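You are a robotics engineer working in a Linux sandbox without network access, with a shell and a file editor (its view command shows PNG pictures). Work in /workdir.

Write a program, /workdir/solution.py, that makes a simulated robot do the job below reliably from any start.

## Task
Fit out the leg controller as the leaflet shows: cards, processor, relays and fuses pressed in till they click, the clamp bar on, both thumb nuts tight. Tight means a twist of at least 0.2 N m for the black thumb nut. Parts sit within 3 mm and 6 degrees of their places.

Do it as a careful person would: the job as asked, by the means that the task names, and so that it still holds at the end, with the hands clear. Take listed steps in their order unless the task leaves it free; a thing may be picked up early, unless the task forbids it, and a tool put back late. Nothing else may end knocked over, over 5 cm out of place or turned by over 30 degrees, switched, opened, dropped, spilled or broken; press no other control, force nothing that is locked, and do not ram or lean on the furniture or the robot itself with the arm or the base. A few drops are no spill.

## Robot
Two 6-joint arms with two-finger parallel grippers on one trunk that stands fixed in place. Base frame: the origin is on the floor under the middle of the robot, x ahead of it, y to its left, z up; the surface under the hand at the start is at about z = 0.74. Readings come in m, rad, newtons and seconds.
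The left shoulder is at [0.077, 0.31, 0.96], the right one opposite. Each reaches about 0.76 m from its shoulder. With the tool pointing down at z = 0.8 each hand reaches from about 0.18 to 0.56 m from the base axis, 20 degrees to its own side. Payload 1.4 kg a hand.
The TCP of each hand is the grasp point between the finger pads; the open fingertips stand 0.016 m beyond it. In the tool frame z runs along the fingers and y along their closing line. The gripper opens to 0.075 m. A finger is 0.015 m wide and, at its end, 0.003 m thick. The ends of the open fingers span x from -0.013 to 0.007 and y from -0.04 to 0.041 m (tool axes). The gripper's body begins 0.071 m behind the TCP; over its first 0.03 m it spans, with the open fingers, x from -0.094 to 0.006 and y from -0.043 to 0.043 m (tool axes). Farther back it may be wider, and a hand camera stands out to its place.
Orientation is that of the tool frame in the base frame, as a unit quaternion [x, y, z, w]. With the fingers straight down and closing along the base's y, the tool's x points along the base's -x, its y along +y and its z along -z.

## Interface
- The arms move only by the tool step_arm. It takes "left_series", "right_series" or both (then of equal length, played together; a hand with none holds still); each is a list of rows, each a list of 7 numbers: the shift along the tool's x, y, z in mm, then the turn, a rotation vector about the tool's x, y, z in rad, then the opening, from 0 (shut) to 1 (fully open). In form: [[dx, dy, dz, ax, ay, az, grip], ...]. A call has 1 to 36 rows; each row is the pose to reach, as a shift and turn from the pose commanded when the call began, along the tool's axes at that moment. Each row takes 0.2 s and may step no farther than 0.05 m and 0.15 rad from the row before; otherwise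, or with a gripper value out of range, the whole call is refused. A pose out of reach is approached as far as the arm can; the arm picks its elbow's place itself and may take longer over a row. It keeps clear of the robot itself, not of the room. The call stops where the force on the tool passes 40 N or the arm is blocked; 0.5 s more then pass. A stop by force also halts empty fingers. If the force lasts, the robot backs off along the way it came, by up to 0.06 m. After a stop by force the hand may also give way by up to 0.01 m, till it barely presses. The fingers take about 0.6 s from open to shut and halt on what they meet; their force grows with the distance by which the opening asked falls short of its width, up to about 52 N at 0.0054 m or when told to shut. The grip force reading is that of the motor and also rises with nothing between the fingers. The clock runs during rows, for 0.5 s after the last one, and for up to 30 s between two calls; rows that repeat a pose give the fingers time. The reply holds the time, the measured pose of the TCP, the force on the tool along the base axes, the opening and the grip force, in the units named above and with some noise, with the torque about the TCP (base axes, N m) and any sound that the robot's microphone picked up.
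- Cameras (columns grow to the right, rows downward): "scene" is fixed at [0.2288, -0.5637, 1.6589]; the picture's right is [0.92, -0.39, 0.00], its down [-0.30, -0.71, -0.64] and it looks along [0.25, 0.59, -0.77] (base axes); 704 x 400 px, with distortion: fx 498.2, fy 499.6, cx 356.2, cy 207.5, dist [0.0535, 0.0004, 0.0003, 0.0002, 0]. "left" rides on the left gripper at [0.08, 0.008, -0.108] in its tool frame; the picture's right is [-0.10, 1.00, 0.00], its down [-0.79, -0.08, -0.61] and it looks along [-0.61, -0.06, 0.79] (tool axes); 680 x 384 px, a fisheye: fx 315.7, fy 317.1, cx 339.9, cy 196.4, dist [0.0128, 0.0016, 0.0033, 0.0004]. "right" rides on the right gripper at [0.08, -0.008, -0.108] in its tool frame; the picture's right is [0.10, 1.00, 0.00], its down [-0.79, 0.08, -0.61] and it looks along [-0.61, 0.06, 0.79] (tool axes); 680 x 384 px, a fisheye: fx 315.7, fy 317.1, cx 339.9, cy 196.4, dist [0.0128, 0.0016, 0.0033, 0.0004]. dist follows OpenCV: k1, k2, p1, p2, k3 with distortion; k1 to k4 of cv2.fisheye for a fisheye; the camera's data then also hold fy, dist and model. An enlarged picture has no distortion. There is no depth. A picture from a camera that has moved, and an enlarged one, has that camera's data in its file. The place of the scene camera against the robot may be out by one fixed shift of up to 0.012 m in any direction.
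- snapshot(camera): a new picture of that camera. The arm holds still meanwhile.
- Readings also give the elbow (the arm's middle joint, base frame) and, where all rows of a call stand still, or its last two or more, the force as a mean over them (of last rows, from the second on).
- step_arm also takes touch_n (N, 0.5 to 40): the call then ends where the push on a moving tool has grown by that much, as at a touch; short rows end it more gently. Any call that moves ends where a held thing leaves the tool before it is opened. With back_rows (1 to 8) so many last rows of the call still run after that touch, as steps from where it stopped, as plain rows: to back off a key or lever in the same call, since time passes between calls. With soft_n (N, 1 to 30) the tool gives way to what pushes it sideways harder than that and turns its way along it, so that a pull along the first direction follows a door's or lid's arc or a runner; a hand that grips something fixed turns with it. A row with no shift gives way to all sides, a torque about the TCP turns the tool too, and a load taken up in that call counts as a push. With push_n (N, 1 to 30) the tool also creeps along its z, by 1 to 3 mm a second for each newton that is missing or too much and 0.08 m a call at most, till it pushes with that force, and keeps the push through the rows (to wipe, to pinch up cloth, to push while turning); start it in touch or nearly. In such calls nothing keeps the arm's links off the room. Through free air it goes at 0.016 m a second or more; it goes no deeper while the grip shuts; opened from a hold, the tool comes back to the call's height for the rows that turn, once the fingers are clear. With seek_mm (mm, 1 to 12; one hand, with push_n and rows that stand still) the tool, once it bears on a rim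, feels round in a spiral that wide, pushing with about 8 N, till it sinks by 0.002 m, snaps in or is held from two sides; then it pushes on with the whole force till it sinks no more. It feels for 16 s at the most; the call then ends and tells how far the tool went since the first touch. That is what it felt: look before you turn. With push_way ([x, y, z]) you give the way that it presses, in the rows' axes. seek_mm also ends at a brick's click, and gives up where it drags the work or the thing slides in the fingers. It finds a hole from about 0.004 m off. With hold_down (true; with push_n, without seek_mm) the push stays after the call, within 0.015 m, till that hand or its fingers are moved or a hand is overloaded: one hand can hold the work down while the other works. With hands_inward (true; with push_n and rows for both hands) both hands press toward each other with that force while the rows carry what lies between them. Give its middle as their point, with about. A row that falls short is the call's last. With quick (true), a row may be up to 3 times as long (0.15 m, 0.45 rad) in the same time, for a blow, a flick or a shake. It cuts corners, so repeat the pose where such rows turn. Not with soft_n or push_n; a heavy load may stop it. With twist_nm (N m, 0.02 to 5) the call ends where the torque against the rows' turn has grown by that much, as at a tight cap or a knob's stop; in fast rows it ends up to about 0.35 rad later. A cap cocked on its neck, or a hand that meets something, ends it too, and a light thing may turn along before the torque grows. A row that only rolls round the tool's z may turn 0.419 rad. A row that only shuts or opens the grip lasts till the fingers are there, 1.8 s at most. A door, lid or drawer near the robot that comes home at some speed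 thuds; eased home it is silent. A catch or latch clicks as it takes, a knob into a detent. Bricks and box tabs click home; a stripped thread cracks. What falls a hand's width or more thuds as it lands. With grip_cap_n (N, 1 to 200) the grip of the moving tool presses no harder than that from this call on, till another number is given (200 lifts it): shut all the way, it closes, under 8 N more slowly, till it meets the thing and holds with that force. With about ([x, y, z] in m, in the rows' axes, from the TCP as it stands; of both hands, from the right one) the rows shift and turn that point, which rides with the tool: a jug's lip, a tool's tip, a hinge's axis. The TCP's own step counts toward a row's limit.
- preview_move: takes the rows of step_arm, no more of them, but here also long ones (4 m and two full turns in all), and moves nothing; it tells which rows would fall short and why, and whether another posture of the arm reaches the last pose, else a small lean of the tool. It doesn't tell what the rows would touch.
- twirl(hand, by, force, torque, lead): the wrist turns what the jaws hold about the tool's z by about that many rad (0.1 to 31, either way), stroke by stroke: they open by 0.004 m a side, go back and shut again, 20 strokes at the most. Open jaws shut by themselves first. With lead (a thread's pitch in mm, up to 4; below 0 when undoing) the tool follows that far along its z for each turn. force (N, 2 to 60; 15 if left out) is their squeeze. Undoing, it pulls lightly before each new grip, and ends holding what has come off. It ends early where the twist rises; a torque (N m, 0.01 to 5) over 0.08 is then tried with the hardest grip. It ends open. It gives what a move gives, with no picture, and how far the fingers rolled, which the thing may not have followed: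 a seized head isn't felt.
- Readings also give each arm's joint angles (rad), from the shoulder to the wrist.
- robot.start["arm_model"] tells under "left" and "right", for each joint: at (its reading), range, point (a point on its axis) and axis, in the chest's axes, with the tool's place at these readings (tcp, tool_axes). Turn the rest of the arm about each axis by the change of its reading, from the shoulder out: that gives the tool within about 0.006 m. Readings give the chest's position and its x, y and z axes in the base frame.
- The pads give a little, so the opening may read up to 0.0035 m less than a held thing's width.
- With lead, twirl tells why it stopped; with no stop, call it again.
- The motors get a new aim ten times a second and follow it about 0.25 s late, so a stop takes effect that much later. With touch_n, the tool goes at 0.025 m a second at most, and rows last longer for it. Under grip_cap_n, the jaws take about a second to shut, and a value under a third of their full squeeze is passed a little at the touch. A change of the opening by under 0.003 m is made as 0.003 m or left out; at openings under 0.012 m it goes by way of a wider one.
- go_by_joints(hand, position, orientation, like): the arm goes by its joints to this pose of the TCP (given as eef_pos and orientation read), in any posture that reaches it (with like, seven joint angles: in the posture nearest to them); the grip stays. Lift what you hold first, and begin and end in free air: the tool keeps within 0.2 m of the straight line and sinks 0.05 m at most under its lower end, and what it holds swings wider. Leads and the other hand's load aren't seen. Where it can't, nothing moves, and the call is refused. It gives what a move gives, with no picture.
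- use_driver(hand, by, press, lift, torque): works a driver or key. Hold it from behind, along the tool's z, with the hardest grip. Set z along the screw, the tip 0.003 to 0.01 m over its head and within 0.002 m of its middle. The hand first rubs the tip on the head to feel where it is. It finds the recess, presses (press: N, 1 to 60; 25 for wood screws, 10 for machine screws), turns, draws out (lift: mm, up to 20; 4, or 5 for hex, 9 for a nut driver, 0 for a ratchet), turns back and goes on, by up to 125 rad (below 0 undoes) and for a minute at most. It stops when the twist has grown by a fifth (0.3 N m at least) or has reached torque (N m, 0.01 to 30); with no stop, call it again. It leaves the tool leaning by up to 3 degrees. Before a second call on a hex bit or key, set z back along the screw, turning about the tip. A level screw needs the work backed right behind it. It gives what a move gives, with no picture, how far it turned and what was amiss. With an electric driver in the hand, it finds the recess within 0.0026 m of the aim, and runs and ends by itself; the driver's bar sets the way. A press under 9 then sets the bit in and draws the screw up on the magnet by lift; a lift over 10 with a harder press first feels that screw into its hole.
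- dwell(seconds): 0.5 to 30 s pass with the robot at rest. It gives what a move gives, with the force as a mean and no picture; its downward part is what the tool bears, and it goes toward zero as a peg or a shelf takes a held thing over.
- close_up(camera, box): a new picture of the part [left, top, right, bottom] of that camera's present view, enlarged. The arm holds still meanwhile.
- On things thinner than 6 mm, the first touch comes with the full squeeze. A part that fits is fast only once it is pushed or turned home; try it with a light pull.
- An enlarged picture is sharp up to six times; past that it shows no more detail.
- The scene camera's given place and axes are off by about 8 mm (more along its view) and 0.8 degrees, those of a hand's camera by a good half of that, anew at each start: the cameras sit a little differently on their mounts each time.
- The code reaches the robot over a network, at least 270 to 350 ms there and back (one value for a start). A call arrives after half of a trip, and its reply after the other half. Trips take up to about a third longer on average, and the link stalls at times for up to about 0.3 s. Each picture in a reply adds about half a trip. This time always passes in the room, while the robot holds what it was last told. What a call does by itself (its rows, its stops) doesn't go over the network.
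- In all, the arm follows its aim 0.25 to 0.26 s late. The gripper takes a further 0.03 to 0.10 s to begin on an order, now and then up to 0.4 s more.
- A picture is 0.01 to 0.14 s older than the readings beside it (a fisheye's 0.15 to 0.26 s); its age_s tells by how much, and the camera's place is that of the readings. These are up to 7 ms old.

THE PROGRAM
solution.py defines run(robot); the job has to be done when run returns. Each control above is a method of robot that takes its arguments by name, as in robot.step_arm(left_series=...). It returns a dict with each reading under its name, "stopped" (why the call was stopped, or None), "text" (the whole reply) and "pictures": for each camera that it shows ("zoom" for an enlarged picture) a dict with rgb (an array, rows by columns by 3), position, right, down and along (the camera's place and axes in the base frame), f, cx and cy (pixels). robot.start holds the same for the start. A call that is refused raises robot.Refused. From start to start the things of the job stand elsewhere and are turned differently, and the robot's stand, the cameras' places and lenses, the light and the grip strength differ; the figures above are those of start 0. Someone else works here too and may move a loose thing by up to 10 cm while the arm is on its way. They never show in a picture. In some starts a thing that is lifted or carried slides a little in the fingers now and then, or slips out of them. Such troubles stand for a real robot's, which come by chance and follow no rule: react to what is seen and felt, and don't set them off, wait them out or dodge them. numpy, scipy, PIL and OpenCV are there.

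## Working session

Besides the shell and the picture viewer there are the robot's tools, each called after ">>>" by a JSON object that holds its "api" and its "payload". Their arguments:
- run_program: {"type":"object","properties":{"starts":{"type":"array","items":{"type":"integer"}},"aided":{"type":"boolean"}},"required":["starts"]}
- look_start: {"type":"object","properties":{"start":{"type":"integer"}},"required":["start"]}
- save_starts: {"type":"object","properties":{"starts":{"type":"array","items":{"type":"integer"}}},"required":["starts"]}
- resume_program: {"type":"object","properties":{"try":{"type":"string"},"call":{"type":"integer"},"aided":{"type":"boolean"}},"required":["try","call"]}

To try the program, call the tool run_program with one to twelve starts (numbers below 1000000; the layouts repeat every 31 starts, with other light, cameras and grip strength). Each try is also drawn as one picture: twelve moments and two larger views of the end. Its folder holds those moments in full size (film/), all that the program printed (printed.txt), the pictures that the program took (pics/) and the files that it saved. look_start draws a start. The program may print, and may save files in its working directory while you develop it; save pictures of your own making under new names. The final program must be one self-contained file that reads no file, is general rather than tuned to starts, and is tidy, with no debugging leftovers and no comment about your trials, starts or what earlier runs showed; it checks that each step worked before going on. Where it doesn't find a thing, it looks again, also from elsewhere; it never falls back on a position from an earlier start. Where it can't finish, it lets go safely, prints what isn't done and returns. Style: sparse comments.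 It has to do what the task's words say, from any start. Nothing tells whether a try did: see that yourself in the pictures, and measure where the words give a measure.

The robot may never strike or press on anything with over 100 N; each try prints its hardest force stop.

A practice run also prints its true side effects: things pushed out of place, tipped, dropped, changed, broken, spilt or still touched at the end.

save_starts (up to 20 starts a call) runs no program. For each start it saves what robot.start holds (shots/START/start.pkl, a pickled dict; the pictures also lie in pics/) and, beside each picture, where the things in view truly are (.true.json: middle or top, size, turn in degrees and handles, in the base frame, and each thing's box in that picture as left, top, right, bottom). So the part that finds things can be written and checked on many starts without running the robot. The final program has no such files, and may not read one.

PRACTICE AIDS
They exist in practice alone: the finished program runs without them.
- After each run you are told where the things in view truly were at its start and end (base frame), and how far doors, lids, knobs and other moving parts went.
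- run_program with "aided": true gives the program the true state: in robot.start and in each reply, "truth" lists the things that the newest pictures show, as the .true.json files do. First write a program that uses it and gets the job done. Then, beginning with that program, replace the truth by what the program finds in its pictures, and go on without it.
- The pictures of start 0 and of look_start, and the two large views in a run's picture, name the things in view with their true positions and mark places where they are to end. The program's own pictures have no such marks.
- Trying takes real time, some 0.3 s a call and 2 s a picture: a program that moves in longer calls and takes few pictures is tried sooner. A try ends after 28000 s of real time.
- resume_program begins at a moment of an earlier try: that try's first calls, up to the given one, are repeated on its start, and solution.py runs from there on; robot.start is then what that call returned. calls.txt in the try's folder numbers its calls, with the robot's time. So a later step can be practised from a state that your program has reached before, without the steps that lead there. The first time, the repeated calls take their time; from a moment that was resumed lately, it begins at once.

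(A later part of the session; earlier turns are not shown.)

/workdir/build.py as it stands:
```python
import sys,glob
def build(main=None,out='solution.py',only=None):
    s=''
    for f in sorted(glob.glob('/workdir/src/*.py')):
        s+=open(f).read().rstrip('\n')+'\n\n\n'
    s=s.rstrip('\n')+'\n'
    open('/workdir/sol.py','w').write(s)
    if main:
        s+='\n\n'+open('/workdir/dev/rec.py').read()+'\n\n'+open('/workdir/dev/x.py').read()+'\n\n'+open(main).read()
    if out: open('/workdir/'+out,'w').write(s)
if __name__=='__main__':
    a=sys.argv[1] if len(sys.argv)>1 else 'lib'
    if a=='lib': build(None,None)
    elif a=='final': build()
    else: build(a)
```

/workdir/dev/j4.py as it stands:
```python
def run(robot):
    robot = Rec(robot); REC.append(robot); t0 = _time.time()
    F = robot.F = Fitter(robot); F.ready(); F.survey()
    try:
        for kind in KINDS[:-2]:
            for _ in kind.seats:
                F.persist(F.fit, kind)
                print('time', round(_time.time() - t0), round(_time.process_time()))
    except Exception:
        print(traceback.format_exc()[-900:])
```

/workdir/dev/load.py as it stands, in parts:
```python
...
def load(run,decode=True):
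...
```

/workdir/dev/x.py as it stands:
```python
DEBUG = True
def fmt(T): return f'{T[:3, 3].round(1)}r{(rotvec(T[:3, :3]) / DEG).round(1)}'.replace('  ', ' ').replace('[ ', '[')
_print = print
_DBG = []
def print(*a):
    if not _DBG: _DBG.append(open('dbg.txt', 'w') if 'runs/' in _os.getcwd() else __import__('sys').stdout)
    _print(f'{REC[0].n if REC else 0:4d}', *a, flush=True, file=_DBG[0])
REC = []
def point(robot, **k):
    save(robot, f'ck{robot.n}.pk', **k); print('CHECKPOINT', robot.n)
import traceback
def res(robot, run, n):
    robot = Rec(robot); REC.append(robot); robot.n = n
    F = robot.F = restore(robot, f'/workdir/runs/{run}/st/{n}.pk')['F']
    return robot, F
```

```bash
cd /workdir; python3 build.py dev/j4.py; cat src/60_moves.py
```

```text
# ---------------------------------------------------------------- getting about, and looking round

PARKED = {hand: ik(hand, pose(DOWN, [270, SIDE[hand] * 450, 980]))[0] for hand in HANDS}
UNKNOWN = Model([box((350, 800), (-600, 600), (TABLE, TABLE + STUD_TOP), 'mat')])
SURVEY = [(500, 30), (430, 110), (610, 110), (610, 300), (430, 300), (430, 490), (610, 490)]


class Scout:
    def __init__(self, robot):
        self.robot, self.world = robot, World()
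        self.arms = [Arm(robot, hand, self.world.estimate) for hand in HANDS]
        self.failed = {kind: [] for kind in KINDS}
        self.random = np.random.default_rng(0)

    def other(self, arm):
        return self.arms[1 - self.arms.index(arm)]

    def release(self, arm):
        part, arm.part = arm.part, None
        if part:
            part.T, part.arm = part.pose, None

    def lose(self, part, how):
        if part.arm:
            self.release(part.arm)
        self.world.parts.remove(part)
        raise Lost(f'the {part.kind.name} {how}', part.centre)

    def heights(self, *without):
        things = self.world.things([*without, *(arm.part for arm in self.arms)])
        return Heights(things if self.world.parts else things + [(UNKNOWN, np.eye(4))])

    def clearances(self, arm, heights, way):
        """How far the hand and its load stay from everything, along a way through joint readings."""
        qs = np.vstack([np.linspace(a, b, int(np.abs(b - a).max() / 0.04) + 2) for a, b in zip(way, way[1:])])
        poses = np.array([arm.pose_at(q) for q in qs])
        pts = hand_at(poses, max(arm.gap, arm.opening), HAND_POINTS)
        if arm.part:
            pts = np.concatenate([pts, spread(poses @ arm.part.held, arm.part.model.wire(8.0))], 1)
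        other = self.other(arm)
        finger, body = hand_distance(apply(inv(other.pose), pts), other.gap)
        links = np.array([arm_links(arm.hand, q) for q in qs])[:, :, None] - arm_links(other.hand, other.q)
        free = np.minimum.reduce([heights.above(pts, 14), finger, body, pts[..., 0] - 90]).min(1)
        if other.part:
            free = np.minimum(free, np.linalg.norm(pts - other.part.centre, axis=2).min(1) - 15)
        return np.minimum(free, np.linalg.norm(links, axis=3).min((1, 2)) - 100), poses[:, :3, 3]

    def travel(self, arm, goal, hold=3):
        """Go to the given joint readings, over and round all that is in the way."""
        heights, start, up = self.heights(), ik(arm.hand, arm.aim)[0], np.array([0, -1.0, 0, 0, 0, 0])
        ways = [[start, goal]]
        for d in (0.12, 0.25, 0.45):
            ways += [[start, (start + goal) / 2 + d * up, goal], [start, start + d * up, goal + d * up, goal]]
        back = [arm.joints_at(backed(arm.pose_at(q), 60)) for q in (start, goal)]
        (out, _), (back_in, _) = [(q, m) if m > 0 else (end, 0) for (q, m), end in zip(back, (start, goal))]
        for d in (0, 0.25, 0.45):
            ways.append([start, out, out + d * up, back_in + d * up, back_in, goal])
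        ways.append([start, out, out + 0.3 * up, PARKED[arm.hand], back_in + 0.3 * up, back_in, goal])
        shortfalls = []
        for way in ways:
            free, path = self.clearances(arm, heights, way)
            need = np.minimum.reduce([np.full(len(free), 22.0)] + [
                free[k] - 2 + 0.2 * np.linalg.norm(path - path[k], axis=1) for k in (0, -1)])
            shortfalls.append((need - free).max())
            if shortfalls[-1] <= 0:
                break
        DEBUG and len(shortfalls) > 1 and print('      way', np.round(shortfalls))
        if min(shortfalls) > 14 or free[-1] < -12:
            raise Trouble(f'the {arm.hand} arm has no free way')
        arm.sweep(ways[int(np.argmin(shortfalls))][1:], hold)

    def go(self, arm, T, hold=3):
        q, margin = arm.joints_at(T)
        if margin < -0.02:
            raise Trouble(f'a place is out of the {arm.hand} arm\'s reach')
        self.travel(arm, q, hold)

    def park(self, arm):
        if np.abs(arm.q - PARKED[arm.hand]).max() > 0.15:
            self.travel(arm, PARKED[arm.hand], hold=0)

    def look(self, arm, point=None, radius=None):
        view = arm.look(point, radius)
        self.world.take_bearings(view)
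        return view

    def view_of(self, point, distance, radius=None, earlier=(), arms=None):
        """Take a picture of a place with the free hand that is best put for it."""
        heights, eyes = self.heights(), [view.T[:3, 3] for view in earlier]
        options = [(*vantage(arm, heights, point, distance, eyes), arm) for arm in arms or self.arms if not arm.part]
        q, _, arm = min(options, key=lambda o: o[1] - 0.005 * SIDE[o[2].hand] * point[1])
        if q is None:
            raise Trouble('a place cannot be looked at')
        self.park(self.other(arm))
        arm.opening = FULL_GAP
        self.travel(arm, q)
        return self.look(arm, point, radius) if radius else self.look(arm)

    def ready(self):
        """Learn where each camera sits, and clear the table."""
        unsure = [arm for arm in self.arms if not arm.calibrate()]
        for arm in self.arms:
            self.park(arm)
        for arm in unsure:
            for x, y in SURVEY[::-1]:
                self.view_of(np.array([x, SIDE[arm.hand] * y, TABLE]), 320, arms=[arm])
                if arm.calibrate():
                    break
            self.park(arm)

    def survey(self, wander=0.0):
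        """Look over the whole bench, and note what is found."""
        world, views = self.world, []
        for arm in sorted(self.arms, key=lambda a: -np.abs(a.q - PARKED[a.hand]).max()):
            for k, (x, y) in enumerate(SURVEY):
                point = np.append([x, SIDE[arm.hand] * y] + wander * self.random.uniform(-1, 1, 2), TABLE + 15)
                views.append(self.view_of(point, 320 if k else 370, earlier=views[-1:] * (wander > 0), arms=[arm]))
                for board in (CARD_BOARD, FUSE_BOARD):
                    if arm.settled and board not in world.estimate.found:
                        world.find_mark(board, views[-1])
        if not all(arm.settled for arm in self.arms):
            raise Trouble('the chassis was not found')
        world.estimate.fix(CHASSIS)
        world.review(views)
        if not world.fixtures:
            world.find_leaflet(views)
        world.refresh(views)
        world.find_parts(views, *BENCH)

    def search_near(self, point, reach):
        views = []
        for x, y in ((-1, 0), (0, 1), (1, 0), (0, -1)):
            views.append(self.view_of(np.append(point[:2] + 0.4 * reach * np.array([x, y]), TABLE + 15),
                                      200 + reach, earlier=views))
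        self.world.refresh(views)
        self.world.find_parts(views, point[:2] - reach - 40, point[:2] + reach + 40)

    def inspect(self, part):
        """Look at a loose part closely from several sides, till it is sure how it lies."""
        world, views, kind = self.world, [], part.kind
        centre = part.centre
        while len(views) < 2 or (len(views) < 4 and (found.score < 0.35 or found.doubt > 0.88)):
            views.append(self.view_of(centre, 170 + part.model.radius, 45 + part.model.radius, views))
            if len(views) > 1:
                others = world.things([part], centre, 50 + part.model.radius)
                if kind is BARS:
                    found = world.refine(kind, part.T, views, others, 8)
                    found.doubt = 0
                else:
                    found = world.recognise(kind, centre, views, others, [part.T])
                DEBUG and print('    inspect', kind.name, round(found.score, 2), round(found.doubt, 2), fmt(found.T), round(kind.turn(found.T, part.T) / DEG), (found.centre - centre).round(1))
                if found.score < 0.1:
                    break
        if found.score < 0.22:
            self.lose(part, 'is not where it was')
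        part.T, part.score = found.T, found.score
        world.refresh(views, [part])
        world.find_parts(views, centre[:2] - 70, centre[:2] + 70)
```

>>> {"api": "run_program", "payload": {"starts": [0,9,14,8], "aided": true}}

```text
start 0: the program ran to its end; ended at 1550 s after 700 calls; force stops 0; side effects: none; picture: runs/032_start0/film.png
truly, at the start (base frame, m): leg controller chassis middle [0.47, 0.054, 0.785], turned 34.0 degrees; orange clamp bar middle [0.538, 0.33, 0.763], turned -90.0 degrees; purple motor card middle [0.472, 0.412, 0.775], turned -90.0 degrees; purple motor card middle [0.472, 0.356, 0.775], turned -90.0 degrees; purple motor card middle [0.503, 0.297, 0.765], turned 102.0 degrees; purple motor card middle [0.433, 0.219, 0.756], turned 62.0 degrees; yellow blade fuse middle [0.637, -0.267, 0.756], turned 0.0 degrees; green blade fuse middle [0.447, -0.171, 0.755], turned 55.0 degrees; orange blade fuse middle [0.599, -0.318, 0.755], turned 21.0 degrees; red blade fuse middle [0.508, -0.223, 0.755], turned 148.0 degrees; blue power relay middle [0.409, -0.282, 0.751], turned 71.0 degrees; blue power relay middle [0.43, -0.372, 0.751], turned -57.0 degrees; red processor module middle [0.556, -0.156, 0.764], turned -90.0 degrees; black thumb nut middle [0.646, 0.341, 0.747], turned -87.0 degrees; black thumb nut middle [0.582, 0.403, 0.758], turned 71.0 degrees; motor card board middle [0.53, 0.33, 0.753], turned -90.0 degrees
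truly, at the end (base frame, m): leg controller chassis middle [0.47, 0.054, 0.785], turned 34.0 degrees; orange clamp bar middle [0.538, 0.33, 0.763], turned -90.0 degrees; purple motor card middle [0.404, 0.06, 0.787], turned 34.0 degrees; purple motor card middle [0.434, 0.08, 0.788], turned 34.0 degrees; purple motor card middle [0.464, 0.1, 0.787], turned 34.0 degrees; purple motor card middle [0.494, 0.12, 0.787], turned 34.0 degrees; yellow blade fuse middle [0.406, -0.034, 0.78], turned 34.0 degrees; green blade fuse middle [0.428, -0.02, 0.78], turned -146.0 degrees; orange blade fuse middle [0.45, -0.005, 0.78], turned -146.0 degrees; red blade fuse middle [0.471, 0.009, 0.78], turned 34.0 degrees; blue power relay middle [0.575, 0.078, 0.781], turned 34.0 degrees; blue power relay middle [0.543, 0.057, 0.781], turned 34.0 degrees; red processor module middle [0.506, 0.032, 0.776], turned 34.0 degrees; black thumb nut middle [0.646, 0.341, 0.747], turned -87.0 degrees; black thumb nut middle [0.582, 0.403, 0.758], turned 71.0 degrees; fuse and relay board middle [0.53, -0.228, 0.753], turned -90.0 degrees

start 9: the program ran to its end; ended at 1184 s after 553 calls; force stops 0; side effects: none; picture: runs/032_start9/film.png
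truly, at the start (base frame, m): leg controller chassis middle [0.52, 0.05, 0.785], turned -90.0 degrees; orange clamp bar middle [0.554, 0.328, 0.763], turned -89.0 degrees; purple motor card middle [0.487, 0.409, 0.775], turned -89.0 degrees; purple motor card middle [0.488, 0.353, 0.775], turned -89.0 degrees; purple motor card middle [0.489, 0.297, 0.775], turned -89.0 degrees; purple motor card middle [0.49, 0.241, 0.775], turned -89.0 degrees; yellow blade fuse middle [0.451, -0.292, 0.755], turned -77.0 degrees; green blade fuse middle [0.483, -0.093, 0.75], turned 93.0 degrees; orange blade fuse middle [0.48, -0.379, 0.744], turned -85.0 degrees; red blade fuse middle [0.462, -0.232, 0.755], turned -27.0 degrees; blue power relay middle [0.507, -0.312, 0.762], turned 175.0 degrees; blue power relay middle [0.561, -0.369, 0.755], turned -102.0 degrees; red processor module middle [0.533, -0.202, 0.765], turned -170.0 degrees; black thumb nut middle [0.601, 0.418, 0.758], turned -11.0 degrees; black thumb nut middle [0.595, 0.32, 0.758], turned -176.0 degrees; motor card board middle [0.546, 0.328, 0.753], turned -89.0 degrees
truly, at the end (base frame, m): leg controller chassis middle [0.52, 0.05, 0.785], turned -90.0 degrees; orange clamp bar middle [0.554, 0.328, 0.763], turned -89.0 degrees; purple motor card middle [0.562, 0.101, 0.787], turned -90.0 degrees; purple motor card middle [0.563, 0.065, 0.787], turned -90.0 degrees; purple motor card middle [0.563, 0.029, 0.788], turned -90.0 degrees; purple motor card middle [0.563, -0.007, 0.788], turned -90.0 degrees; yellow blade fuse middle [0.482, 0.152, 0.78], turned 90.0 degrees; green blade fuse middle [0.482, 0.126, 0.78], turned -90.0 degrees; orange blade fuse middle [0.482, 0.1, 0.78], turned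 90.0 degrees; red blade fuse middle [0.482, 0.074, 0.78], turned 90.0 degrees; blue power relay middle [0.482, -0.012, 0.781], turned -90.0 degrees; blue power relay middle [0.482, -0.05, 0.781], turned 90.0 degrees; red processor module middle [0.482, 0.032, 0.776], turned -90.0 degrees; black thumb nut middle [0.601, 0.418, 0.758], turned -11.0 degrees; black thumb nut middle [0.594, 0.32, 0.758], turned -176.0 degrees; motor card board middle [0.546, 0.328, 0.753], turned -89.0 degrees

start 14: the program ran to its end; ended at 2509 s after 1093 calls; force stops 0; side effects: none; picture: runs/032_start14/film.png
truly, at the start (base frame, m): leg controller chassis middle [0.518, 0.067, 0.785], turned -1.0 degrees; orange clamp bar middle [0.545, 0.345, 0.763], turned -79.0 degrees; purple motor card middle [0.465, 0.413, 0.775], turned -79.0 degrees; purple motor card middle [0.476, 0.358, 0.775], turned -79.0 degrees; purple motor card middle [0.46, 0.321, 0.763], turned -79.0 degrees; purple motor card middle [0.503, 0.214, 0.756], turned 174.0 degrees; yellow blade fuse middle [0.518, -0.28, 0.755], turned 28.0 degrees; green blade fuse middle [0.48, -0.065, 0.744], turned -105.0 degrees; orange blade fuse middle [0.745, -0.345, 0.744], turned -167.0 degrees; red blade fuse middle [0.484, -0.179, 0.755], turned -8.0 degrees; blue power relay middle [0.573, -0.206, 0.762], turned 150.0 degrees; blue power relay middle [0.401, -0.209, 0.754], turned 170.0 degrees; red processor module middle [0.522, -0.097, 0.76], turned 23.0 degrees; black thumb nut middle [0.45, 0.448, 0.758], turned -66.0 degrees; black thumb nut middle [0.63, 0.226, 0.751], turned 162.0 degrees; motor card board middle [0.537, 0.344, 0.753], turned -79.0 degrees
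truly, at the end (base frame, m): leg controller chassis middle [0.518, 0.066, 0.785], turned 0.0 degrees; orange clamp bar middle [0.545, 0.345, 0.763], turned -79.0 degrees; purple motor card middle [0.467, 0.109, 0.787], turned 0.0 degrees; purple motor card middle [0.503, 0.108, 0.787], turned 0.0 degrees; purple motor card middle [0.539, 0.108, 0.787], turned 0.0 degrees; purple motor card middle [0.575, 0.108, 0.788], turned 0.0 degrees; yellow blade fuse middle [0.518, -0.28, 0.755], turned 28.0 degrees; green blade fuse middle [0.48, -0.065, 0.744], turned -105.0 degrees; orange blade fuse middle [0.745, -0.345, 0.744], turned -167.0 degrees; red blade fuse middle [0.484, -0.179, 0.755], turned -8.0 degrees; blue power relay middle [0.573, -0.206, 0.762], turned 151.0 degrees; blue power relay middle [0.401, -0.209, 0.754], turned 170.0 degrees; red processor module middle [0.536, 0.028, 0.776], turned -1.0 degrees; black thumb nut middle [0.45, 0.448, 0.758], turned -66.0 degrees; black thumb nut middle [0.63, 0.226, 0.751], turned 162.0 degrees; motor card board middle [0.537, 0.344, 0.753], turned -79.0 degrees

start 8: the program ran to its end; ended at 2827 s after 1182 calls; force stops 0; side effects: none; picture: runs/032_start8/film.png
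truly, at the start (base frame, m): leg controller chassis middle [0.511, 0.059, 0.785], turned 160.0 degrees; orange clamp bar middle [0.523, 0.33, 0.763], turned -83.0 degrees; purple motor card middle [0.447, 0.403, 0.775], turned -83.0 degrees; purple motor card middle [0.454, 0.347, 0.775], turned -83.0 degrees; purple motor card middle [0.501, 0.274, 0.764], turned -173.0 degrees; purple motor card middle [0.467, 0.236, 0.775], turned -83.0 degrees; yellow blade fuse middle [0.462, -0.382, 0.744], turned -46.0 degrees; green blade fuse middle [0.51, -0.137, 0.755], turned 35.0 degrees; orange blade fuse middle [0.635, -0.369, 0.744], turned -165.0 degrees; red blade fuse middle [0.559, -0.092, 0.75], turned 89.0 degrees; blue power relay middle [0.516, -0.255, 0.762], turned -19.0 degrees; blue power relay middle [0.597, -0.094, 0.758], turned 90.0 degrees; red processor module middle [0.555, -0.158, 0.764], turned -90.0 degrees; black thumb nut middle [0.413, 0.464, 0.753], turned 18.0 degrees; black thumb nut middle [0.567, 0.318, 0.758], turned 3.0 degrees; motor card board middle [0.514, 0.329, 0.753], turned -83.0 degrees
truly, at the end (base frame, m): leg controller chassis middle [0.511, 0.059, 0.785], turned 160.0 degrees; orange clamp bar middle [0.523, 0.33, 0.763], turned -82.0 degrees; purple motor card middle [0.444, 0.039, 0.788], turned 160.0 degrees; purple motor card middle [0.512, 0.015, 0.788], turned 160.0 degrees; purple motor card middle [0.545, 0.002, 0.787], turned 160.0 degrees; purple motor card middle [0.478, 0.027, 0.787], turned 160.0 degrees; yellow blade fuse middle [0.462, -0.382, 0.744], turned -46.0 degrees; green blade fuse middle [0.51, -0.137, 0.755], turned 35.0 degrees; orange blade fuse middle [0.635, -0.369, 0.744], turned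 -165.0 degrees; red blade fuse middle [0.559, -0.091, 0.75], turned 88.0 degrees; blue power relay middle [0.516, -0.255, 0.762], turned -4.0 degrees; blue power relay middle [0.596, -0.093, 0.758], turned 90.0 degrees; red processor module middle [0.507, 0.101, 0.776], turned 160.0 degrees; black thumb nut middle [0.413, 0.464, 0.753], turned 18.0 degrees; black thumb nut middle [0.567, 0.318, 0.758], turned 3.0 degrees; fuse and relay board middle [0.53, -0.23, 0.753], turned -90.0 degrees
```

```bash
cd /workdir; for s in 0 9 14 8; do echo == $s; grep -e TROUBLE -e ' time ' -e Trace -e Error runs/032_start$s/dbg.txt | cut -c1-150; done
```

```text
== 0
  70 time 103 22
 105 time 148 26
 156 time 215 31
 230 time 312 36
 307 time 419 43
 361 time 484 48
 417 time 547 52
 483 TROUBLE Lost the red fuse is not where it was
 549 time 707 63
 606 time 770 68
 663 time 838 73
 700 time 880 77
== 9
  66 time 92 21
 100 time 132 24
 134 time 172 27
 169 time 217 30
 209 time 274 34
 263 time 336 40
 332 time 435 44
 388 time 498 48
 444 time 558 52
 498 time 624 56
 553 time 683 60
== 14
  72 time 99 25
 109 time 143 28
 228 TROUBLE Lost the motor card is not where it was
 311 time 393 44
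 388 time 486 50
 431 TROUBLE Refused row 1 steps farther than a row can; nothing moved
 492 TROUBLE Trouble no processor was found
 552 TROUBLE Trouble no processor was found
 612 TROUBLE Trouble no processor was found
 672 TROUBLE Trouble no processor was found
 732 TROUBLE Trouble no processor was found
 792 TROUBLE Trouble no processor was found
 852 TROUBLE Trouble no processor was found
 912 TROUBLE Trouble no processor was found
 972 TROUBLE Trouble no processor was found
1032 TROUBLE Trouble no processor was found
1092 TROUBLE Trouble no processor was found
1092 Traceback (most recent call last):
== 8
  72 time 108 22
 113 TROUBLE Lost the motor card is not where it was
 187 TROUBLE Lost the motor card is not where it was
 262 TROUBLE Lost the motor card is not where it was
 340 TROUBLE Lost the motor card is not where it was
 415 TROUBLE Lost the motor card is not where it was
 484 time 608 73
 538 time 687 79
 612 time 772 86
 691 TROUBLE Refused row 1 steps farther than a row can; nothing moved
 693 TROUBLE Refused row 1 steps farther than a row can; nothing moved
 695 TROUBLE Refused row 1 steps farther than a row can; nothing moved
 697 TROUBLE Refused row 1 steps farther than a row can; nothing moved
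 758 TROUBLE Trouble no processor was found
 818 TROUBLE Trouble no processor was found
 878 TROUBLE Trouble no processor was found
 938 TROUBLE Trouble no processor was found
 998 TROUBLE Trouble no processor was found
1058 TROUBLE Trouble no processor was found
1118 TROUBLE Trouble no processor was found
1178 TROUBLE Trouble no processor was found
1178 Traceback (most recent call last):
```

```bash
cd /workdir; F="grep -v -e holder -e cand -e anchored -e landed -e changed.by"; $F runs/032_start14/dbg.txt | awk '$1>=400 && $1<=440' | cut -c1-170; echo; $F runs/032_start8/dbg.txt | awk '$1>=680 && $1<=700' | cut -c1-170; echo;  $F runs/032_start8/dbg.txt | awk '$1>=72 && $1<=190' | cut -c1-170
```

```text
 401     sight 0.68 175 0.84 514 [-0.1  0.1  0. ] 0.1
 406     miss [ 0.1 -3.4 -1.4]
 407     shut 24.8 26.0
 410     hold 0.61 0.61 154 [-0.2 -0.1 0.3]r[0.1 -0.1 0.1] 24.8
 410   bring left 1.1 1.1 False
 410       way [ 3. -3.]
 412     hold 0.52 0.53 161  24.8
 412     offset [0.8 -2.5 36.8]r[-0.8 -0.3 -0.2]
 416     hold 0.53 0.52 153  24.8
 416     offset [0.8 0.6 16.9]r[-0.1 0. -0.1]
 423     offset [-0.  0.8 6.1]r[0.2 -0.1 -0. ]
 427     offset [0. 0.2 2.2]r[-1. -0.8 -0.2]
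 428       ! None snap
 428     press 12 [2.3 0.5 4.1]r[0.4 0.5 0.4] [-11.24   5.14  18.03] 0.22
 431 TROUBLE Refused row 1 steps farther than a row can; nothing moved
 433       way [ 7. -2.]

 683     offset [0. 0.2 5.4]r[0.2 0.2 -0.1]
 687       pushed? 0.44 0.44 [-1.9  1.8 -0.4]
 687     offset [-0.1 -0.4 1.2]r[-1. -0.4 0.1]
 688       ! None snap
 688     press 12 [2.4 0.1 4.5]r[-1.3 0.7 0.8] [-7.4  -8.19 17.16] 0.22
 691 TROUBLE Refused row 1 steps farther than a row can; nothing moved
 693 TROUBLE Refused row 1 steps farther than a row can; nothing moved
 695 TROUBLE Refused row 1 steps farther than a row can; nothing moved
 697 TROUBLE Refused row 1 steps farther than a row can; nothing moved

  72 time 108 22
  72       way [ 4. -1.]
  76     inspect motor card 0.68 0.22 [466.4 241.3 759.3]r[-0.  0.4 -82.8] 1 [ 0.   0.9 -0.3]
  76   plan motor card 0.9 ('left', '[-1.3 0. 25.9]r[178.5  0. -23.5]', 44.0, '[466.4 242.4 786.1]r[-126.9 111.9  17.2]')
  76       way [  6. -17.]
  78     sight 0.81 172 0.84 635 [-0.1  0.1 -0.8] 0.2
  81     sight 0.8 167 0.84 678 [-0.  -0.   0.1] 0.1
  84     miss [ 0.9  0.2 -0. ]
  85     shut 42.9 44.0
  88     hold 0.48 0.54 158 [0.9 0.3 0.3]r[0.9 0.5 0.1] 42.9
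  88   bring left 0.5 0.5 False
  90     hold 0.55 0.61 165  42.9
  90     offset [1.7 -3.1 32.3]r[-0.4 -0.3 0.5]
  93     hold 0.47 0.53 165  42.9
  93     offset [-0.3 0.1 18.2]r[0. 0.1 0.2]
  98     offset [1.8 0.2 7.3]r[-0. -0.5 -0.2]
 102     offset [1.4 0.2 7.1]r[0.5 -1. -0.6]
 108       way [ 2. -2.]
 113     inspect motor card 0.02 1.0 [479.5 30.2 798.1]r[71.7 28.9 34.7] 135 [-10.6   6.5   0.9]
 113 TROUBLE Lost the motor card is not where it was
 129     inspect motor card 0.61 0.35 [484.4 27.4 788. ]r[-144.1  24.8  86.5] 1 [-0.2 -0.1 -0.3]
 129   stands [-4.7 -0.9 15.4]r[-0. 118.1 -0.1]
 129   plan motor card 5.6 ('left', '[-9.  0. 10.4]r[109.6  0. 142.8]', 44.0, '[471.8 31.9 791.6]r[28.4 164.7 -3.2]')
 129       way [ 8. -8.]
 131     sight 0.78 84 0.96 926 [ 0.2 -0.2 -0.2] 0.1
 135     sight 0.71 72 0.94 719 [-0.   0.1  0. ] 0.1
 138     miss [ 0.3  0.5 -0.7]
 139     shut 43.2 44.0
 142     hold 0.7 0.71 111 [0.3 0. 0.4]r[0.  0.2 -0.1] 43.2
 142   bring left inf 5.1 ('[3.9 5.4 44.8]r[119.3 119.3 -15.7]', '[367.7 133.6 855.1]r[64.6 60.5 -88.9]')
 142       way [20. -2.]
 144     hold 0.85 0.87 111  43.2
 146     sight 0.73 97 0.59 177 [ 0.6  0.3 -0.4] 1.6
 151     sight 0.65 81 0.45 136 [ 0.9  0.4 -1. ] 0.6
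 154     miss [1.2 0.2 0. ]
 155     shut 8.8 10.2
 160     hold 0.27 0.37 102 [-0.1 3.2 -0.6]r[5.5 0.1 -0. ] 8.6
 160   bring right 0.8 0.8 False
 160       way [45. 23. -3.]
 162     hold 0.48 0.48 103  8.6
 162     offset [2.2 -0.8 33.7]r[-0.1 0.9 0.7]
 166     hold 0.47 0.48 99  8.6
 166     offset [-0.6 0.2 15.2]r[0.1 -0.1 -0.2]
 171     offset [-0.1 0.8 8.4]r[-0.7 0.3 0.1]
 175     offset [0.1 0.9 8.3]r[-0.5 -0.5 -0.3]
 187     inspect motor card 0.02 0.56 [510.  58.2 789.2]r[11.5  -2. -166.1] 35 [-7.   4.2 -7.4]
 187 TROUBLE Lost the motor card is not where it was
```

```bash
cd /workdir; python3 -m dev.tr 032_start8 92 110 left "motor card" 2>&1 | cut -c1-220 | head -50; cat dev/tr.py; grep -n -e '^ *9[0-9] ' -e '^ *10[0-9] ' runs/032_start8/dbg.txt | cut -c1-150
```

```text
92 step_arm 6 [ 2.5 -1.2  7.9] [481.   22.1 814.1] [0.3, -0.3, 0.4] 42.9 {} 
93 pic [('purple motor card', [0.443, 0.039, 0.788], 160.0, 2), ('purple motor card', [0.454, 0.347, 0.775], -83.0, 0), ('purple motor card', [0.5, 0.274, 0.764], -173.0, 77), ('purple motor card', [0.477, 0.026, 0.805],
94 step_arm 4 [1.2 0.1 4.2] [480.5  22.4 808.2] [-7.7, 5.2, -0.9] 42.9 {} 
95 step_arm 5 [0.3 0.9 2.9] [481.1  22.4 805.7] [0.6, -0.6, -0.3] 42.9 {} 
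96 step_arm 9 [25.8  4.6 27. ] [479.4  23.9 801.8] [2.33, -1.47, 8.8] 42.9 {} 
97 step_arm 6 [-21.6  -3.6 -26.4] [479.8  23.2 803.2] [1.1, 0.0, 0.9] 42.9 {} 
98 pic [('purple motor card', [0.443, 0.039, 0.788], 160.0, 2), ('purple motor card', [0.454, 0.347, 0.775], -83.0, 0), ('purple motor card', [0.5, 0.274, 0.764], -173.0, 77), ('purple motor card', [0.475, 0.027, 0.795],
99 step_arm 8 [23.3  3.5 24.7] [478.7  22.7 801.6] [-2.12, 1.83, 7.33] 42.9 {} 
100 step_arm 2 [0. 0. 0.] [481.1  25.  801.4] [-0.68, 0.72, 9.63] 42.9 {'push_n': 10, 'seek_mm': 4} 
101 step_arm 8 [ 2.3 -0.2 13.8] [480.7  23.9 802.9] [1.0, 0.4, 1.2] 42.9 {'touch_n': 0.5} stopped in row 2 (left hand): the force on the tool changed 
102 pic [('purple motor card', [0.443, 0.038, 0.788], 160.0, 1), ('purple motor card', [0.454, 0.347, 0.775], -83.0, 0), ('purple motor card', [0.5, 0.274, 0.764], -173.0, 77), ('purple motor card', [0.476, 0.027, 0.794]
103 step_arm 4 [-17.9  -3.4   2.5] [483.2  23.3 803.5] [-2.6, 0.1, 1.3] 42.9 {} 
104 step_arm 3 [-1.  -0.2 -4.7] [482.8  22.9 803.6] [1.7, -0.4, 0.9] 42.9 {} 
105 step_arm 4 [-1.7 -0.7 -8.1] [491.3  18.2 808.7] [1.5, -1.5, -0.1] 42.9 {} 
106 step_arm 3 [-9.9 -0.8 10.4] [505.7  10.3 809.7] [0.3, -0.1, 0.2] 42.9 {} 
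107 step_arm 1 [0. 0. 0.] [505.8   9.9 810.3] [-1.07, 0.56, 0.12] 52.0 {} 
108 step_arm 9 [-27.5  -2.8 -35.2] [516.6   5.  845. ] [-3.2, 1.3, -1.8] 52.0 {} 
109 go_by_joints   [506.  11. 847.] [-0.6, 0.5, -1.2] 52.0 {'hand': 'left'} 
110 step_arm 16 [ 15.5 -22.2 -34.2] [474.7   0.  880.4] [-2.43, 2.37, -0.17] 74.9 {} 
# python3 -m dev.tr RUN a b hand : readings and leads between two calls
from dev.re import *
run,a,b=sys.argv[1],int(sys.argv[2]),int(sys.argv[3]); h=sys.argv[4]
L=[e for e in load(run,False) if e[1]!='note']
for n in range(a,b+1):
    _,name,k,r=L[n]
    if name=='close_up':
        print(n,'pic',[(t['name'],t['centre'],t['yaw'],t['tilt']) for t in r.get('truth',[]) if len(sys.argv)>5 and sys.argv[5] in t['name'] and 'board' not in t['name']]); continue
    rows=k.get(h+'_series')
    print(n,name,len(rows) if rows else '',np.array(rows[-1][:3]).round(1) if rows else '',(np.array(r[h+'_eef_pos'])*1000).round(1),r.get(h+'_mean force',r[h+'_contact_force']),round(r[h+'_finger_gap']*1000,1),{a:b for a,b in k.items() if 'series' not in a and a not in('push_way','like','position','orientation')},(r['stopped'] or '')[:60])
43:  90     hold 0.55 0.61 165  42.9
44:  90     offset [1.7 -3.1 32.3]r[-0.4 -0.3 0.5]
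45:  93     hold 0.47 0.53 165  42.9
46:  93     offset [-0.3 0.1 18.2]r[0. 0.1 0.2]
47:  95     landed [-0.2 0.2 9.5]r[0.  0.1 -0.3] [0. 0.]
48:  98     offset [1.8 0.2 7.3]r[-0. -0.5 -0.2]
49: 101       ! stopped in row 2 (left hand): the force on the tool changed by as much as was asked; the commanded pose now lies on the row's line, as
50: 102     offset [1.4 0.2 7.1]r[0.5 -1. -0.6]
51: 108       way [ 2. -2.]
52: 109       anchored [ 0.1 -0.1  3.3] 0.3
```

```bash
cd /workdir; python3 -m dev.hv 032_start8:93 032_start8:98 032_start8:102 032_start8:171 2>&1 | tail -3
```

```text
(no output)
```

View /workdir/tmp/a.png

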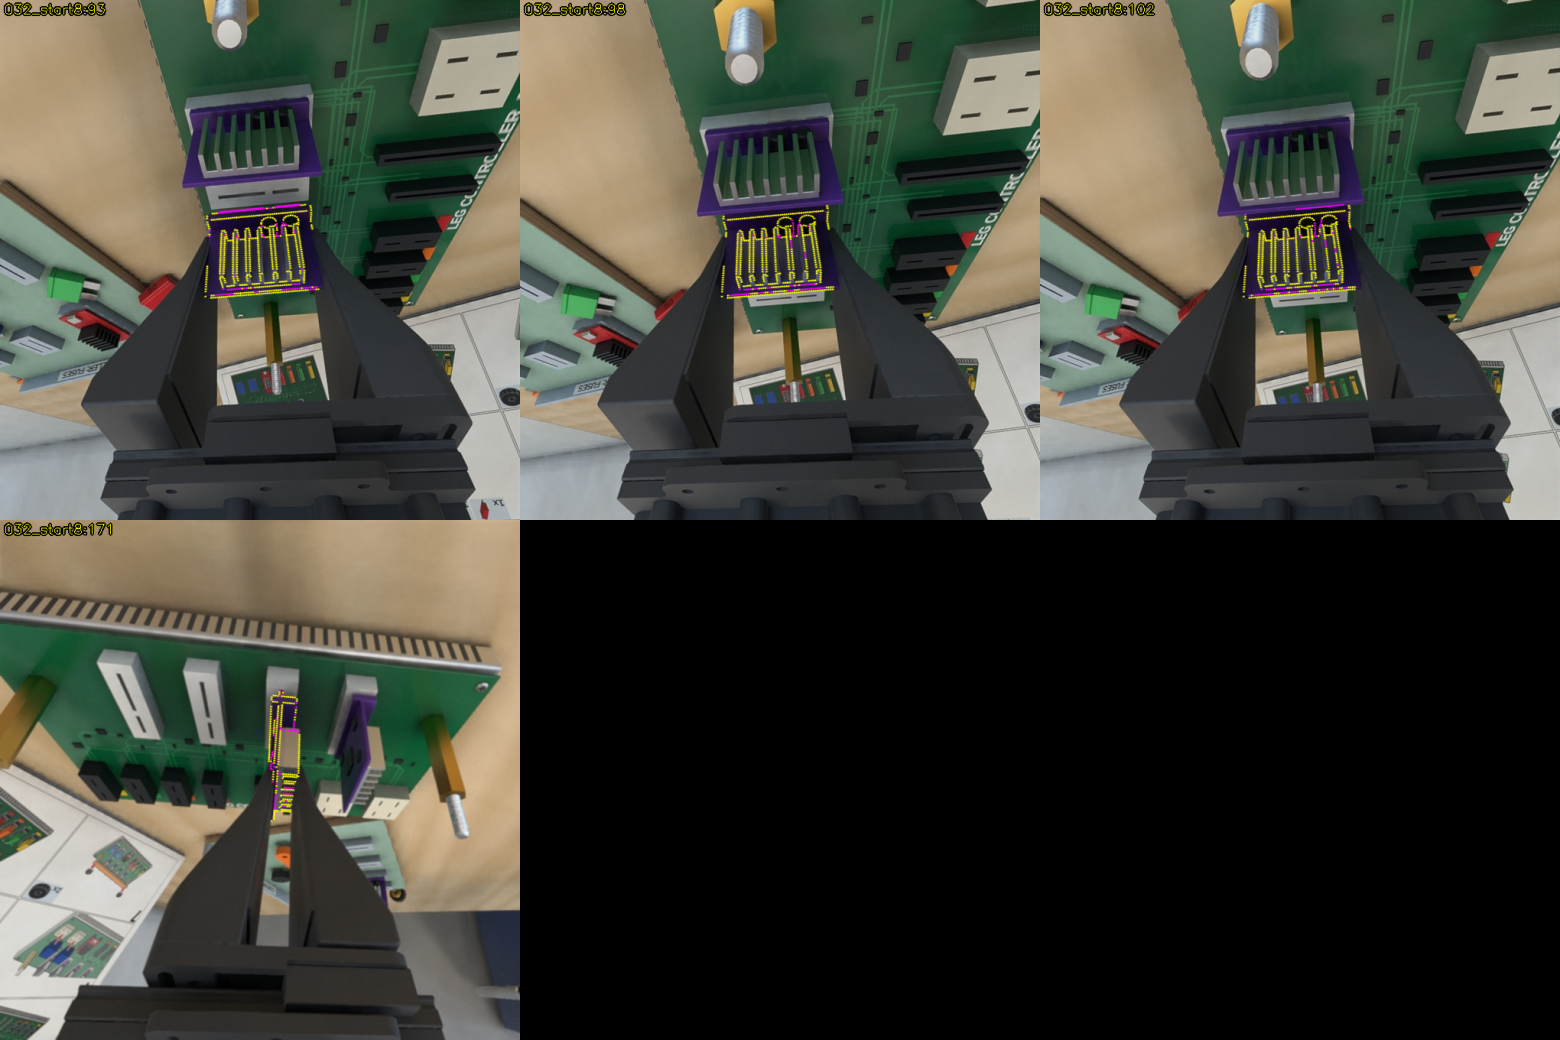

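```bash
cd /workdir; cat > dev/tx.py <<'E'
# python3 -m dev.tx RUN hand n... : texts, tool poses and rows
from dev.re import *
run,h=sys.argv[1:3]
L=[e for e in load(run,False) if e[1]!='note']
for n in map(int,sys.argv[3:]):
    _,name,k,r=L[n]
    rows=k.get(h+'_series')
    print(n,name,np.round(rows[-1],2) if rows else '', 'q',r.get(h+'_joint angles'),'tq',r.get(h+'_wrist_torque'))
    print('   ',' | '.join(l for l in r['text'].split('\n') if not l.startswith(('left_','right_','chest','clock')))[:600])
E
python3 -m dev.tx 032_start8 left 97 99 100 101 103 104 105 106; grep -h -o 'stopped in row.*' runs/032*/dbg.txt | sed 's/row [0-9]* ([a-z]* hand)//' | sort | uniq -c
```

```text
97 step_arm [-21.62  -3.56 -26.43   0.02  -0.07   0.     0.  ] q [0.581, 0.998, 0.0, 1.037, 0.869, 1.625, 0.229] tq [-0.02, 0.01, 0.01]
    left joints allow a turn about the tool's z of: [2.269, -1.745]
99 step_arm [23.28  3.46 24.74 -0.02  0.07 -0.    0.  ] q [0.583, 1.004, 0.0, 1.031, 0.874, 1.623, 0.229] tq [-0.09, 0.02, 0.0]
    left joints allow a turn about the tool's z of: [2.269, -1.745]
100 step_arm [0. 0. 0. 0. 0. 0. 0.] q [0.574, 1.011, 0.0, 1.019, 0.881, 1.613, 0.218] tq [0.09, 0.07, 0.05]
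    left joints allow a turn about the tool's z of: [2.269, -1.745] | the left tool went since the first touch: [0.0006, -0.0002, -0.0001]
101 step_arm [ 2.33 -0.24 13.8   0.    0.    0.    0.  ] q [0.574, 1.009, 0.0, 1.018, 0.885, 1.613, 0.22] tq [0.01, 0.05, -0.02]
    left joints allow a turn about the tool's z of: [2.269, -1.745] | stopped in row 2 (left hand): the force on the tool changed by as much as was asked; the commanded pose now lies on the row's line, as far along as the tool got
103 step_arm [-17.91  -3.37   2.45   0.03  -0.07   0.     0.  ] q [0.571, 1.009, 0.0, 1.016, 0.876, 1.602, 0.213] tq [0.08, 0.03, 0.08]
    left joints allow a turn about the tool's z of: [2.269, -1.745]
104 step_arm [-1.04 -0.17 -4.66 -0.01 -0.   -0.    0.  ] q [0.572, 1.009, 0.0, 1.016, 0.876, 1.604, 0.216] tq [0.07, 0.1, 0.05]
    left joints allow a turn about the tool's z of: [2.269, -1.745]
105 step_arm [-1.69 -0.68 -8.07 -0.01 -0.01 -0.01  0.  ] q [0.574, 0.998, 0.0, 1.018, 0.841, 1.614, 0.223] tq [0.02, 0.04, 0.0]
    left joints allow a turn about the tool's z of: [2.269, -1.745]
106 step_arm [-9.86 -0.77 10.41  0.03 -0.04  0.    0.  ] q [0.569, 0.998, 0.0, 1.023, 0.766, 1.6, 0.213] tq [0.02, 0.01, 0.02]
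    left joints allow a turn about the tool's z of: [2.269, -1.745]
      2 stopped in : it sank and bears again, or is held from two sides; the commanded pose is now the measured one None
      9 stopped in : it sank and bears again, or is held from two sides; the commanded pose is now the measured one snap
     17 stopped in : the force on the tool changed by as much as was asked; the commanded pose now lies on the row's line, as far along as the tool got None
```

```bash
cd /workdir; python3 -m dev.tx 032_start8 left 686 688 689 690 691 | cut -c1-200;  python3 -m dev.tx 032_start14 left 428 431 | cut -c1-200; sed -n '/^def fk/,/^def jacobian/p' src/10_geom.py; grep -n 'def way_up' -A8 src/*.py; cat dev/re.py
```

```text
686 step_arm  q [-0.534, 0.099, 0.0, 1.73, 1.316, 1.562, -0.541] tq [-0.02, -0.04, 0.03]
    right joints allow a turn about the tool's z of: [2.618, -1.571] | stopped in row 2 (right hand): the force on the tool changed by as much as was asked; the commanded pose now lies on the row's li
688 step_arm  q [-0.534, 0.099, 0.0, 1.73, 1.316, 1.562, -0.541] tq [0.02, 0.0, -0.01]
    right joints allow a turn about the tool's z of: [0.349, -1.571] | heard: snap
689 step_arm  q [-0.534, 0.099, 0.0, 1.73, 1.316, 1.562, -0.541] tq [-0.01, 0.0, 0.03]
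    right joints allow a turn about the tool's z of: [1.222, -1.571]
690 step_arm  q [-0.534, 0.099, 0.0, 1.73, 1.316, 1.562, -0.541] tq [0.01, 0.0, -0.01]
    right joints allow a turn about the tool's z of: [2.618, -1.571]
691 step_arm  q [-0.534, 0.099, 0.0, 1.73, 1.316, 1.562, -0.541] tq [-0.02, 0.0, 0.0]
    right joints allow a turn about the tool's z of: [2.618, -1.571]
428 step_arm [37.23  5.72 47.08 -0.03  0.07  0.02  0.  ] q [0.564, 0.962, 0.0, 1.204, 0.525, 1.841, 0.489] tq [0.02, 0.0, 0.05]
    left joints allow a turn about the tool's z of: [2.618, -1.571] | heard: snap
431 step_arm [0.   0.   0.   0.   0.   0.   0.45] q [0.559, 0.935, 0.0, 1.265, 0.311, 1.852, 0.48] tq [0.07, 0.09, 0.01]
    left joints allow a turn about the tool's z of: [2.618, -1.571]
def fk(hand, q):
    """The tool's pose, and each joint's point and axis."""
    radial = np.array([math.cos(q[0]), math.sin(q[0]), 0])
    side = np.array([-radial[1], radial[0], 0])

    def along(a):
        return radial * math.sin(a) + EZ * math.cos(a)

    shoulder = ARM_BASE[hand] + SHOULDER * radial
    elbow = shoulder + UPPER * along(q[1])
    wrist = elbow + FORE * along(q[1] + q[2] - ELBOW_BEND)
    d = along(q[1] + q[2] + q[3])
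    centre = wrist + WRIST * d
    z = d * math.cos(q[4]) + side * math.sin(q[4])
    x0 = along(q[1] + q[2] + q[3] + math.pi / 2)
    y0 = side * math.cos(q[4]) - d * math.sin(q[4])
    c, s = math.cos(q[5]), math.sin(q[5])
    R = np.column_stack([x0 * c + y0 * s, y0 * c - x0 * s, z])
    points = np.array([ARM_BASE[hand], shoulder, elbow, wrist, centre, centre])
    return pose(R, centre + R @ TCP_IN_WRIST), points, np.array([EZ, side, side, side, -x0, z])


def jacobian(hand, q):
src/55_grasps.py:89:def way_up(poses):
src/55_grasps.py-90-    """The steepest direction that lies between the fingers."""
src/55_grasps.py-91-    y = poses[..., :3, 1]
src/55_grasps.py-92-    return unit(EZ - y * y[..., 2:] - 0.01 * poses[..., :3, 2])
src/55_grasps.py-93-
src/55_grasps.py-94-
src/55_grasps.py-95-def pick_costs(arm, heights, poses, widths):
src/55_grasps.py-96-    """What it costs to shut the fingers at each pose, and how far each finger should stand off beforehand."""
src/55_grasps.py-97-    ways = way_up(poses)
from dev.vis import *
import sol,glob,io,pickle
exec(open('/workdir/dev/rec.py').read().replace("class Rec:","class Rec:"),sol.__dict__); exec(open('/workdir/dev/x.py').read(),sol.__dict__)
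class Replay:
    def __init__(s,run,n):
        s.L=[e for e in load(run,False) if e[1]!='note']; s.n=n; s.start=s.L[0][3]
    def __getattr__(s,name):
        def call(**k):
            s.n+=1; e=s.L[s.n]; assert e[0]==s.n and e[1]==name,(s.n,e[1],name)
            for p in e[3].get('pictures',{}).values(): rgb(p)
            return e[3]
        return call
def runname(p): return glob.glob(f'/workdir/runs/{p}')[0].split('/')[-1]
def state(run,n):
    r=Replay(run,n); d=sol.restore(r,(glob.glob(f'/workdir/runs/{run}/ck{n}.pk')+[f'/workdir/runs/{run}/st/{n}.pk'])[0]); sol.REC[:]=[r]; return r,d
```

```bash
cd /workdir; python3 -m dev.tx 032_start14 left 426 429 430 | grep step_arm| cut -c1-200;python3 -m dev.tr 032_start14 424 431 left | cut -c1-150;  python3 -m dev.tx 032_start8 right 686 688 689 690 691 | grep step_arm | cut -c1-200; python3 -m dev.tr 032_start8 683 691 right | cut -c1-150; sed -n '/^def ik_many/,$p' src/10_geom.py; grep -n LIMITS src/10_geom.py
```

```text
426 step_arm [ 5.36 -1.03 12.89  0.    0.    0.    0.  ] q [0.562, 0.929, 0.0, 1.255, 0.483, 1.84, 0.496] tq [-0.03, -0.11, -0.01]
429 step_arm [-63.56 -18.33 -36.48   0.08  -0.19  -0.05   0.  ] q [0.565, 0.946, 0.0, 1.232, 0.494, 1.848, 0.487] tq [0.16, 0.18, 0.13]
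430 step_arm [-2.63  0.23 -1.37  0.   -0.02 -0.    0.  ] q [0.565, 0.935, 0.0, 1.255, 0.469, 1.852, 0.483] tq [0.21, 0.24, 0.2]
424 step_arm 11 [45.4 14.6 18.2] [529.2  30.7 797.4] [-0.09, 0.52, 7.81] 24.8 {} 
425 step_arm 2 [0. 0. 0.] [529.9  32.  793.1] [-1.17, 0.41, 9.5] 24.8 {'push_n': 10, 'seek_mm': 3} 
426 step_arm 8 [ 5.4 -1.  12.9] [531.   31.5 794.9] [-0.3, -0.9, 1.4] 24.8 {'touch_n': 0.5} stopped in row 2 (left hand): the force on the tool change
427 pic []
428 step_arm 13 [37.2  5.7 47.1] [531.2  30.7 790.4] [-11.24, 5.14, 18.03] 24.8 {} 
429 step_arm 11 [-63.6 -18.3 -36.5] [532.8  30.9 792.9] [-8.0, 2.3, 7.3] 24.8 {} 
430 step_arm 2 [-2.6  0.2 -1.4] [532.9  31.  793.1] [-5.1, 0.5, 7.3] 24.8 {} 
431 step_arm 1 [0. 0. 0.] [562.2  18.4 804.5] [-2.43, 1.08, 2.12] 33.8 {} 
686 step_arm [ 5.1  -0.45 13.03  0.    0.    0.    0.  ] q [0.698, 1.225, 0.0, 0.665, 0.77, 1.325, -0.499] tq [0.06, -0.06, 0.02]
688 step_arm [40.66  7.9  57.54 -0.03  0.07  0.02  0.  ] q [0.7, 1.314, 0.0, 0.496, 0.881, 1.325, -0.494] tq [0.07, -0.15, 0.08]
689 step_arm [-66.76 -19.83 -47.31   0.07  -0.21  -0.04   0.  ] q [0.695, 1.276, 0.0, 0.569, 0.827, 1.314, -0.49] tq [-0.18, -0.06, 0.08]
690 step_arm [-2.16 -2.02 -1.86  0.   -0.02  0.    0.  ] q [0.691, 1.239, 0.0, 0.646, 0.77, 1.306, -0.489] tq [-0.41, 0.03, 0.08]
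691 step_arm [0.   0.   0.   0.   0.   0.   0.35] q [0.693, 1.244, 0.0, 0.646, 0.634, 1.279, -0.482] tq [-0.05, 0.1, -0.01]
683 pic []
684 step_arm 12 [47.  18.2 24.6] [503.4  96.9 800. ] [-1.56, -1.12, 7.19] 16.9 {} 
685 step_arm 2 [0. 0. 0.] [502.8  98.5 796. ] [-0.46, -0.34, 9.35] 16.9 {'push_n': 10, 'seek_mm': 3} 
686 step_arm 8 [ 5.1 -0.4 13. ] [504.1  98.8 798. ] [0.4, -0.1, 1.6] 16.9 {'touch_n': 0.5} stopped in row 2 (right hand): the force on the tool change
687 pic []
688 step_arm 14 [40.7  7.9 57.5] [503.2 100.3 793.4] [-7.4, -8.19, 17.16] 16.9 {} 
689 step_arm 12 [-66.8 -19.8 -47.3] [505.4 100.6 796.1] [-9.2, -7.2, 5.9] 16.9 {} 
690 step_arm 2 [-2.2 -2.  -1.9] [505.8 100.2 796.3] [-1.1, -2.4, 7.0] 16.9 {} 
691 step_arm 1 [0. 0. 0.] [525.1 123.1 807.2] [-0.9, -1.14, 2.79] 26.0 {} 
def ik_many(hand, R, p, offset=0.0):
    """Joint angles for n tool poses, and how far (rad) each stays from the arm's limits."""
    W = p - R @ TCP_IN_WRIST - ARM_BASE[hand]
    az = np.arctan2(W[:, 1], W[:, 0])
    c, s = np.cos(az), np.sin(az)
    x, z = R[:, :, 0], R[:, :, 2]
    zr, zn = z[:, 0] * c + z[:, 1] * s, z[:, 1] * c - z[:, 0] * s
    pitch = np.arctan2(zr, z[:, 2]) % (2 * math.pi)
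    pitch = np.where(pitch > 5.5, pitch - 2 * math.pi, pitch)
    sp, cp = np.sin(pitch), np.cos(pitch)
    x0 = np.column_stack([cp * c, cp * s, -sp])
    roll = np.arctan2((np.cross(x0, x) * z).sum(1), (x0 * x).sum(1))
    r = np.hypot(W[:, 0], W[:, 1]) - WRIST * sp - SHOULDER
    h = W[:, 2] - WRIST * cp
    d = np.hypot(r, h)
    bend = np.arccos(np.clip((d * d - UPPER ** 2 - FORE ** 2) / (2 * UPPER * FORE), -1, 1))
    q2 = np.arctan2(r, h) - np.arctan2(FORE * np.sin(bend), UPPER + FORE * np.cos(bend))
    q3 = bend + ELBOW_BEND
    q = np.column_stack([az, q2, q3, pitch - q2 - q3, np.arcsin(np.clip(zn, -1, 1)), roll]) - offset
    margin = np.minimum(q - Q_LOW, Q_HIGH - q).min(1)
    return q, np.minimum(margin, np.minimum((UPPER + FORE - d - 2) / 80, q[:, 2] - ELBOW_BEND - 0.15))


def ik(hand, T):
    q, margin = ik_many(hand, T[None, :3, :3], T[None, :3, 3])
    return q[0], float(margin[0])


def fk(hand, q):
    """The tool's pose, and each joint's point and axis."""
    radial = np.array([math.cos(q[0]), math.sin(q[0]), 0])
    side = np.array([-radial[1], radial[0], 0])

    def along(a):
        return radial * math.sin(a) + EZ * math.cos(a)

    shoulder = ARM_BASE[hand] + SHOULDER * radial
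    elbow = shoulder + UPPER * along(q[1])
    wrist = elbow + FORE * along(q[1] + q[2] - ELBOW_BEND)
    d = along(q[1] + q[2] + q[3])
    centre = wrist + WRIST * d
    z = d * math.cos(q[4]) + side * math.sin(q[4])
    x0 = along(q[1] + q[2] + q[3] + math.pi / 2)
    y0 = side * math.cos(q[4]) - d * math.sin(q[4])
    c, s = math.cos(q[5]), math.sin(q[5])
    R = np.column_stack([x0 * c + y0 * s, y0 * c - x0 * s, z])
    points = np.array([ARM_BASE[hand], shoulder, elbow, wrist, centre, centre])
    return pose(R, centre + R @ TCP_IN_WRIST), points, np.array([EZ, side, side, side, -x0, z])


def jacobian(hand, q):
    T, points, axes = fk(hand, q)
    return np.vstack([np.cross(axes, T[:3, 3] - points).T, axes.T])
```

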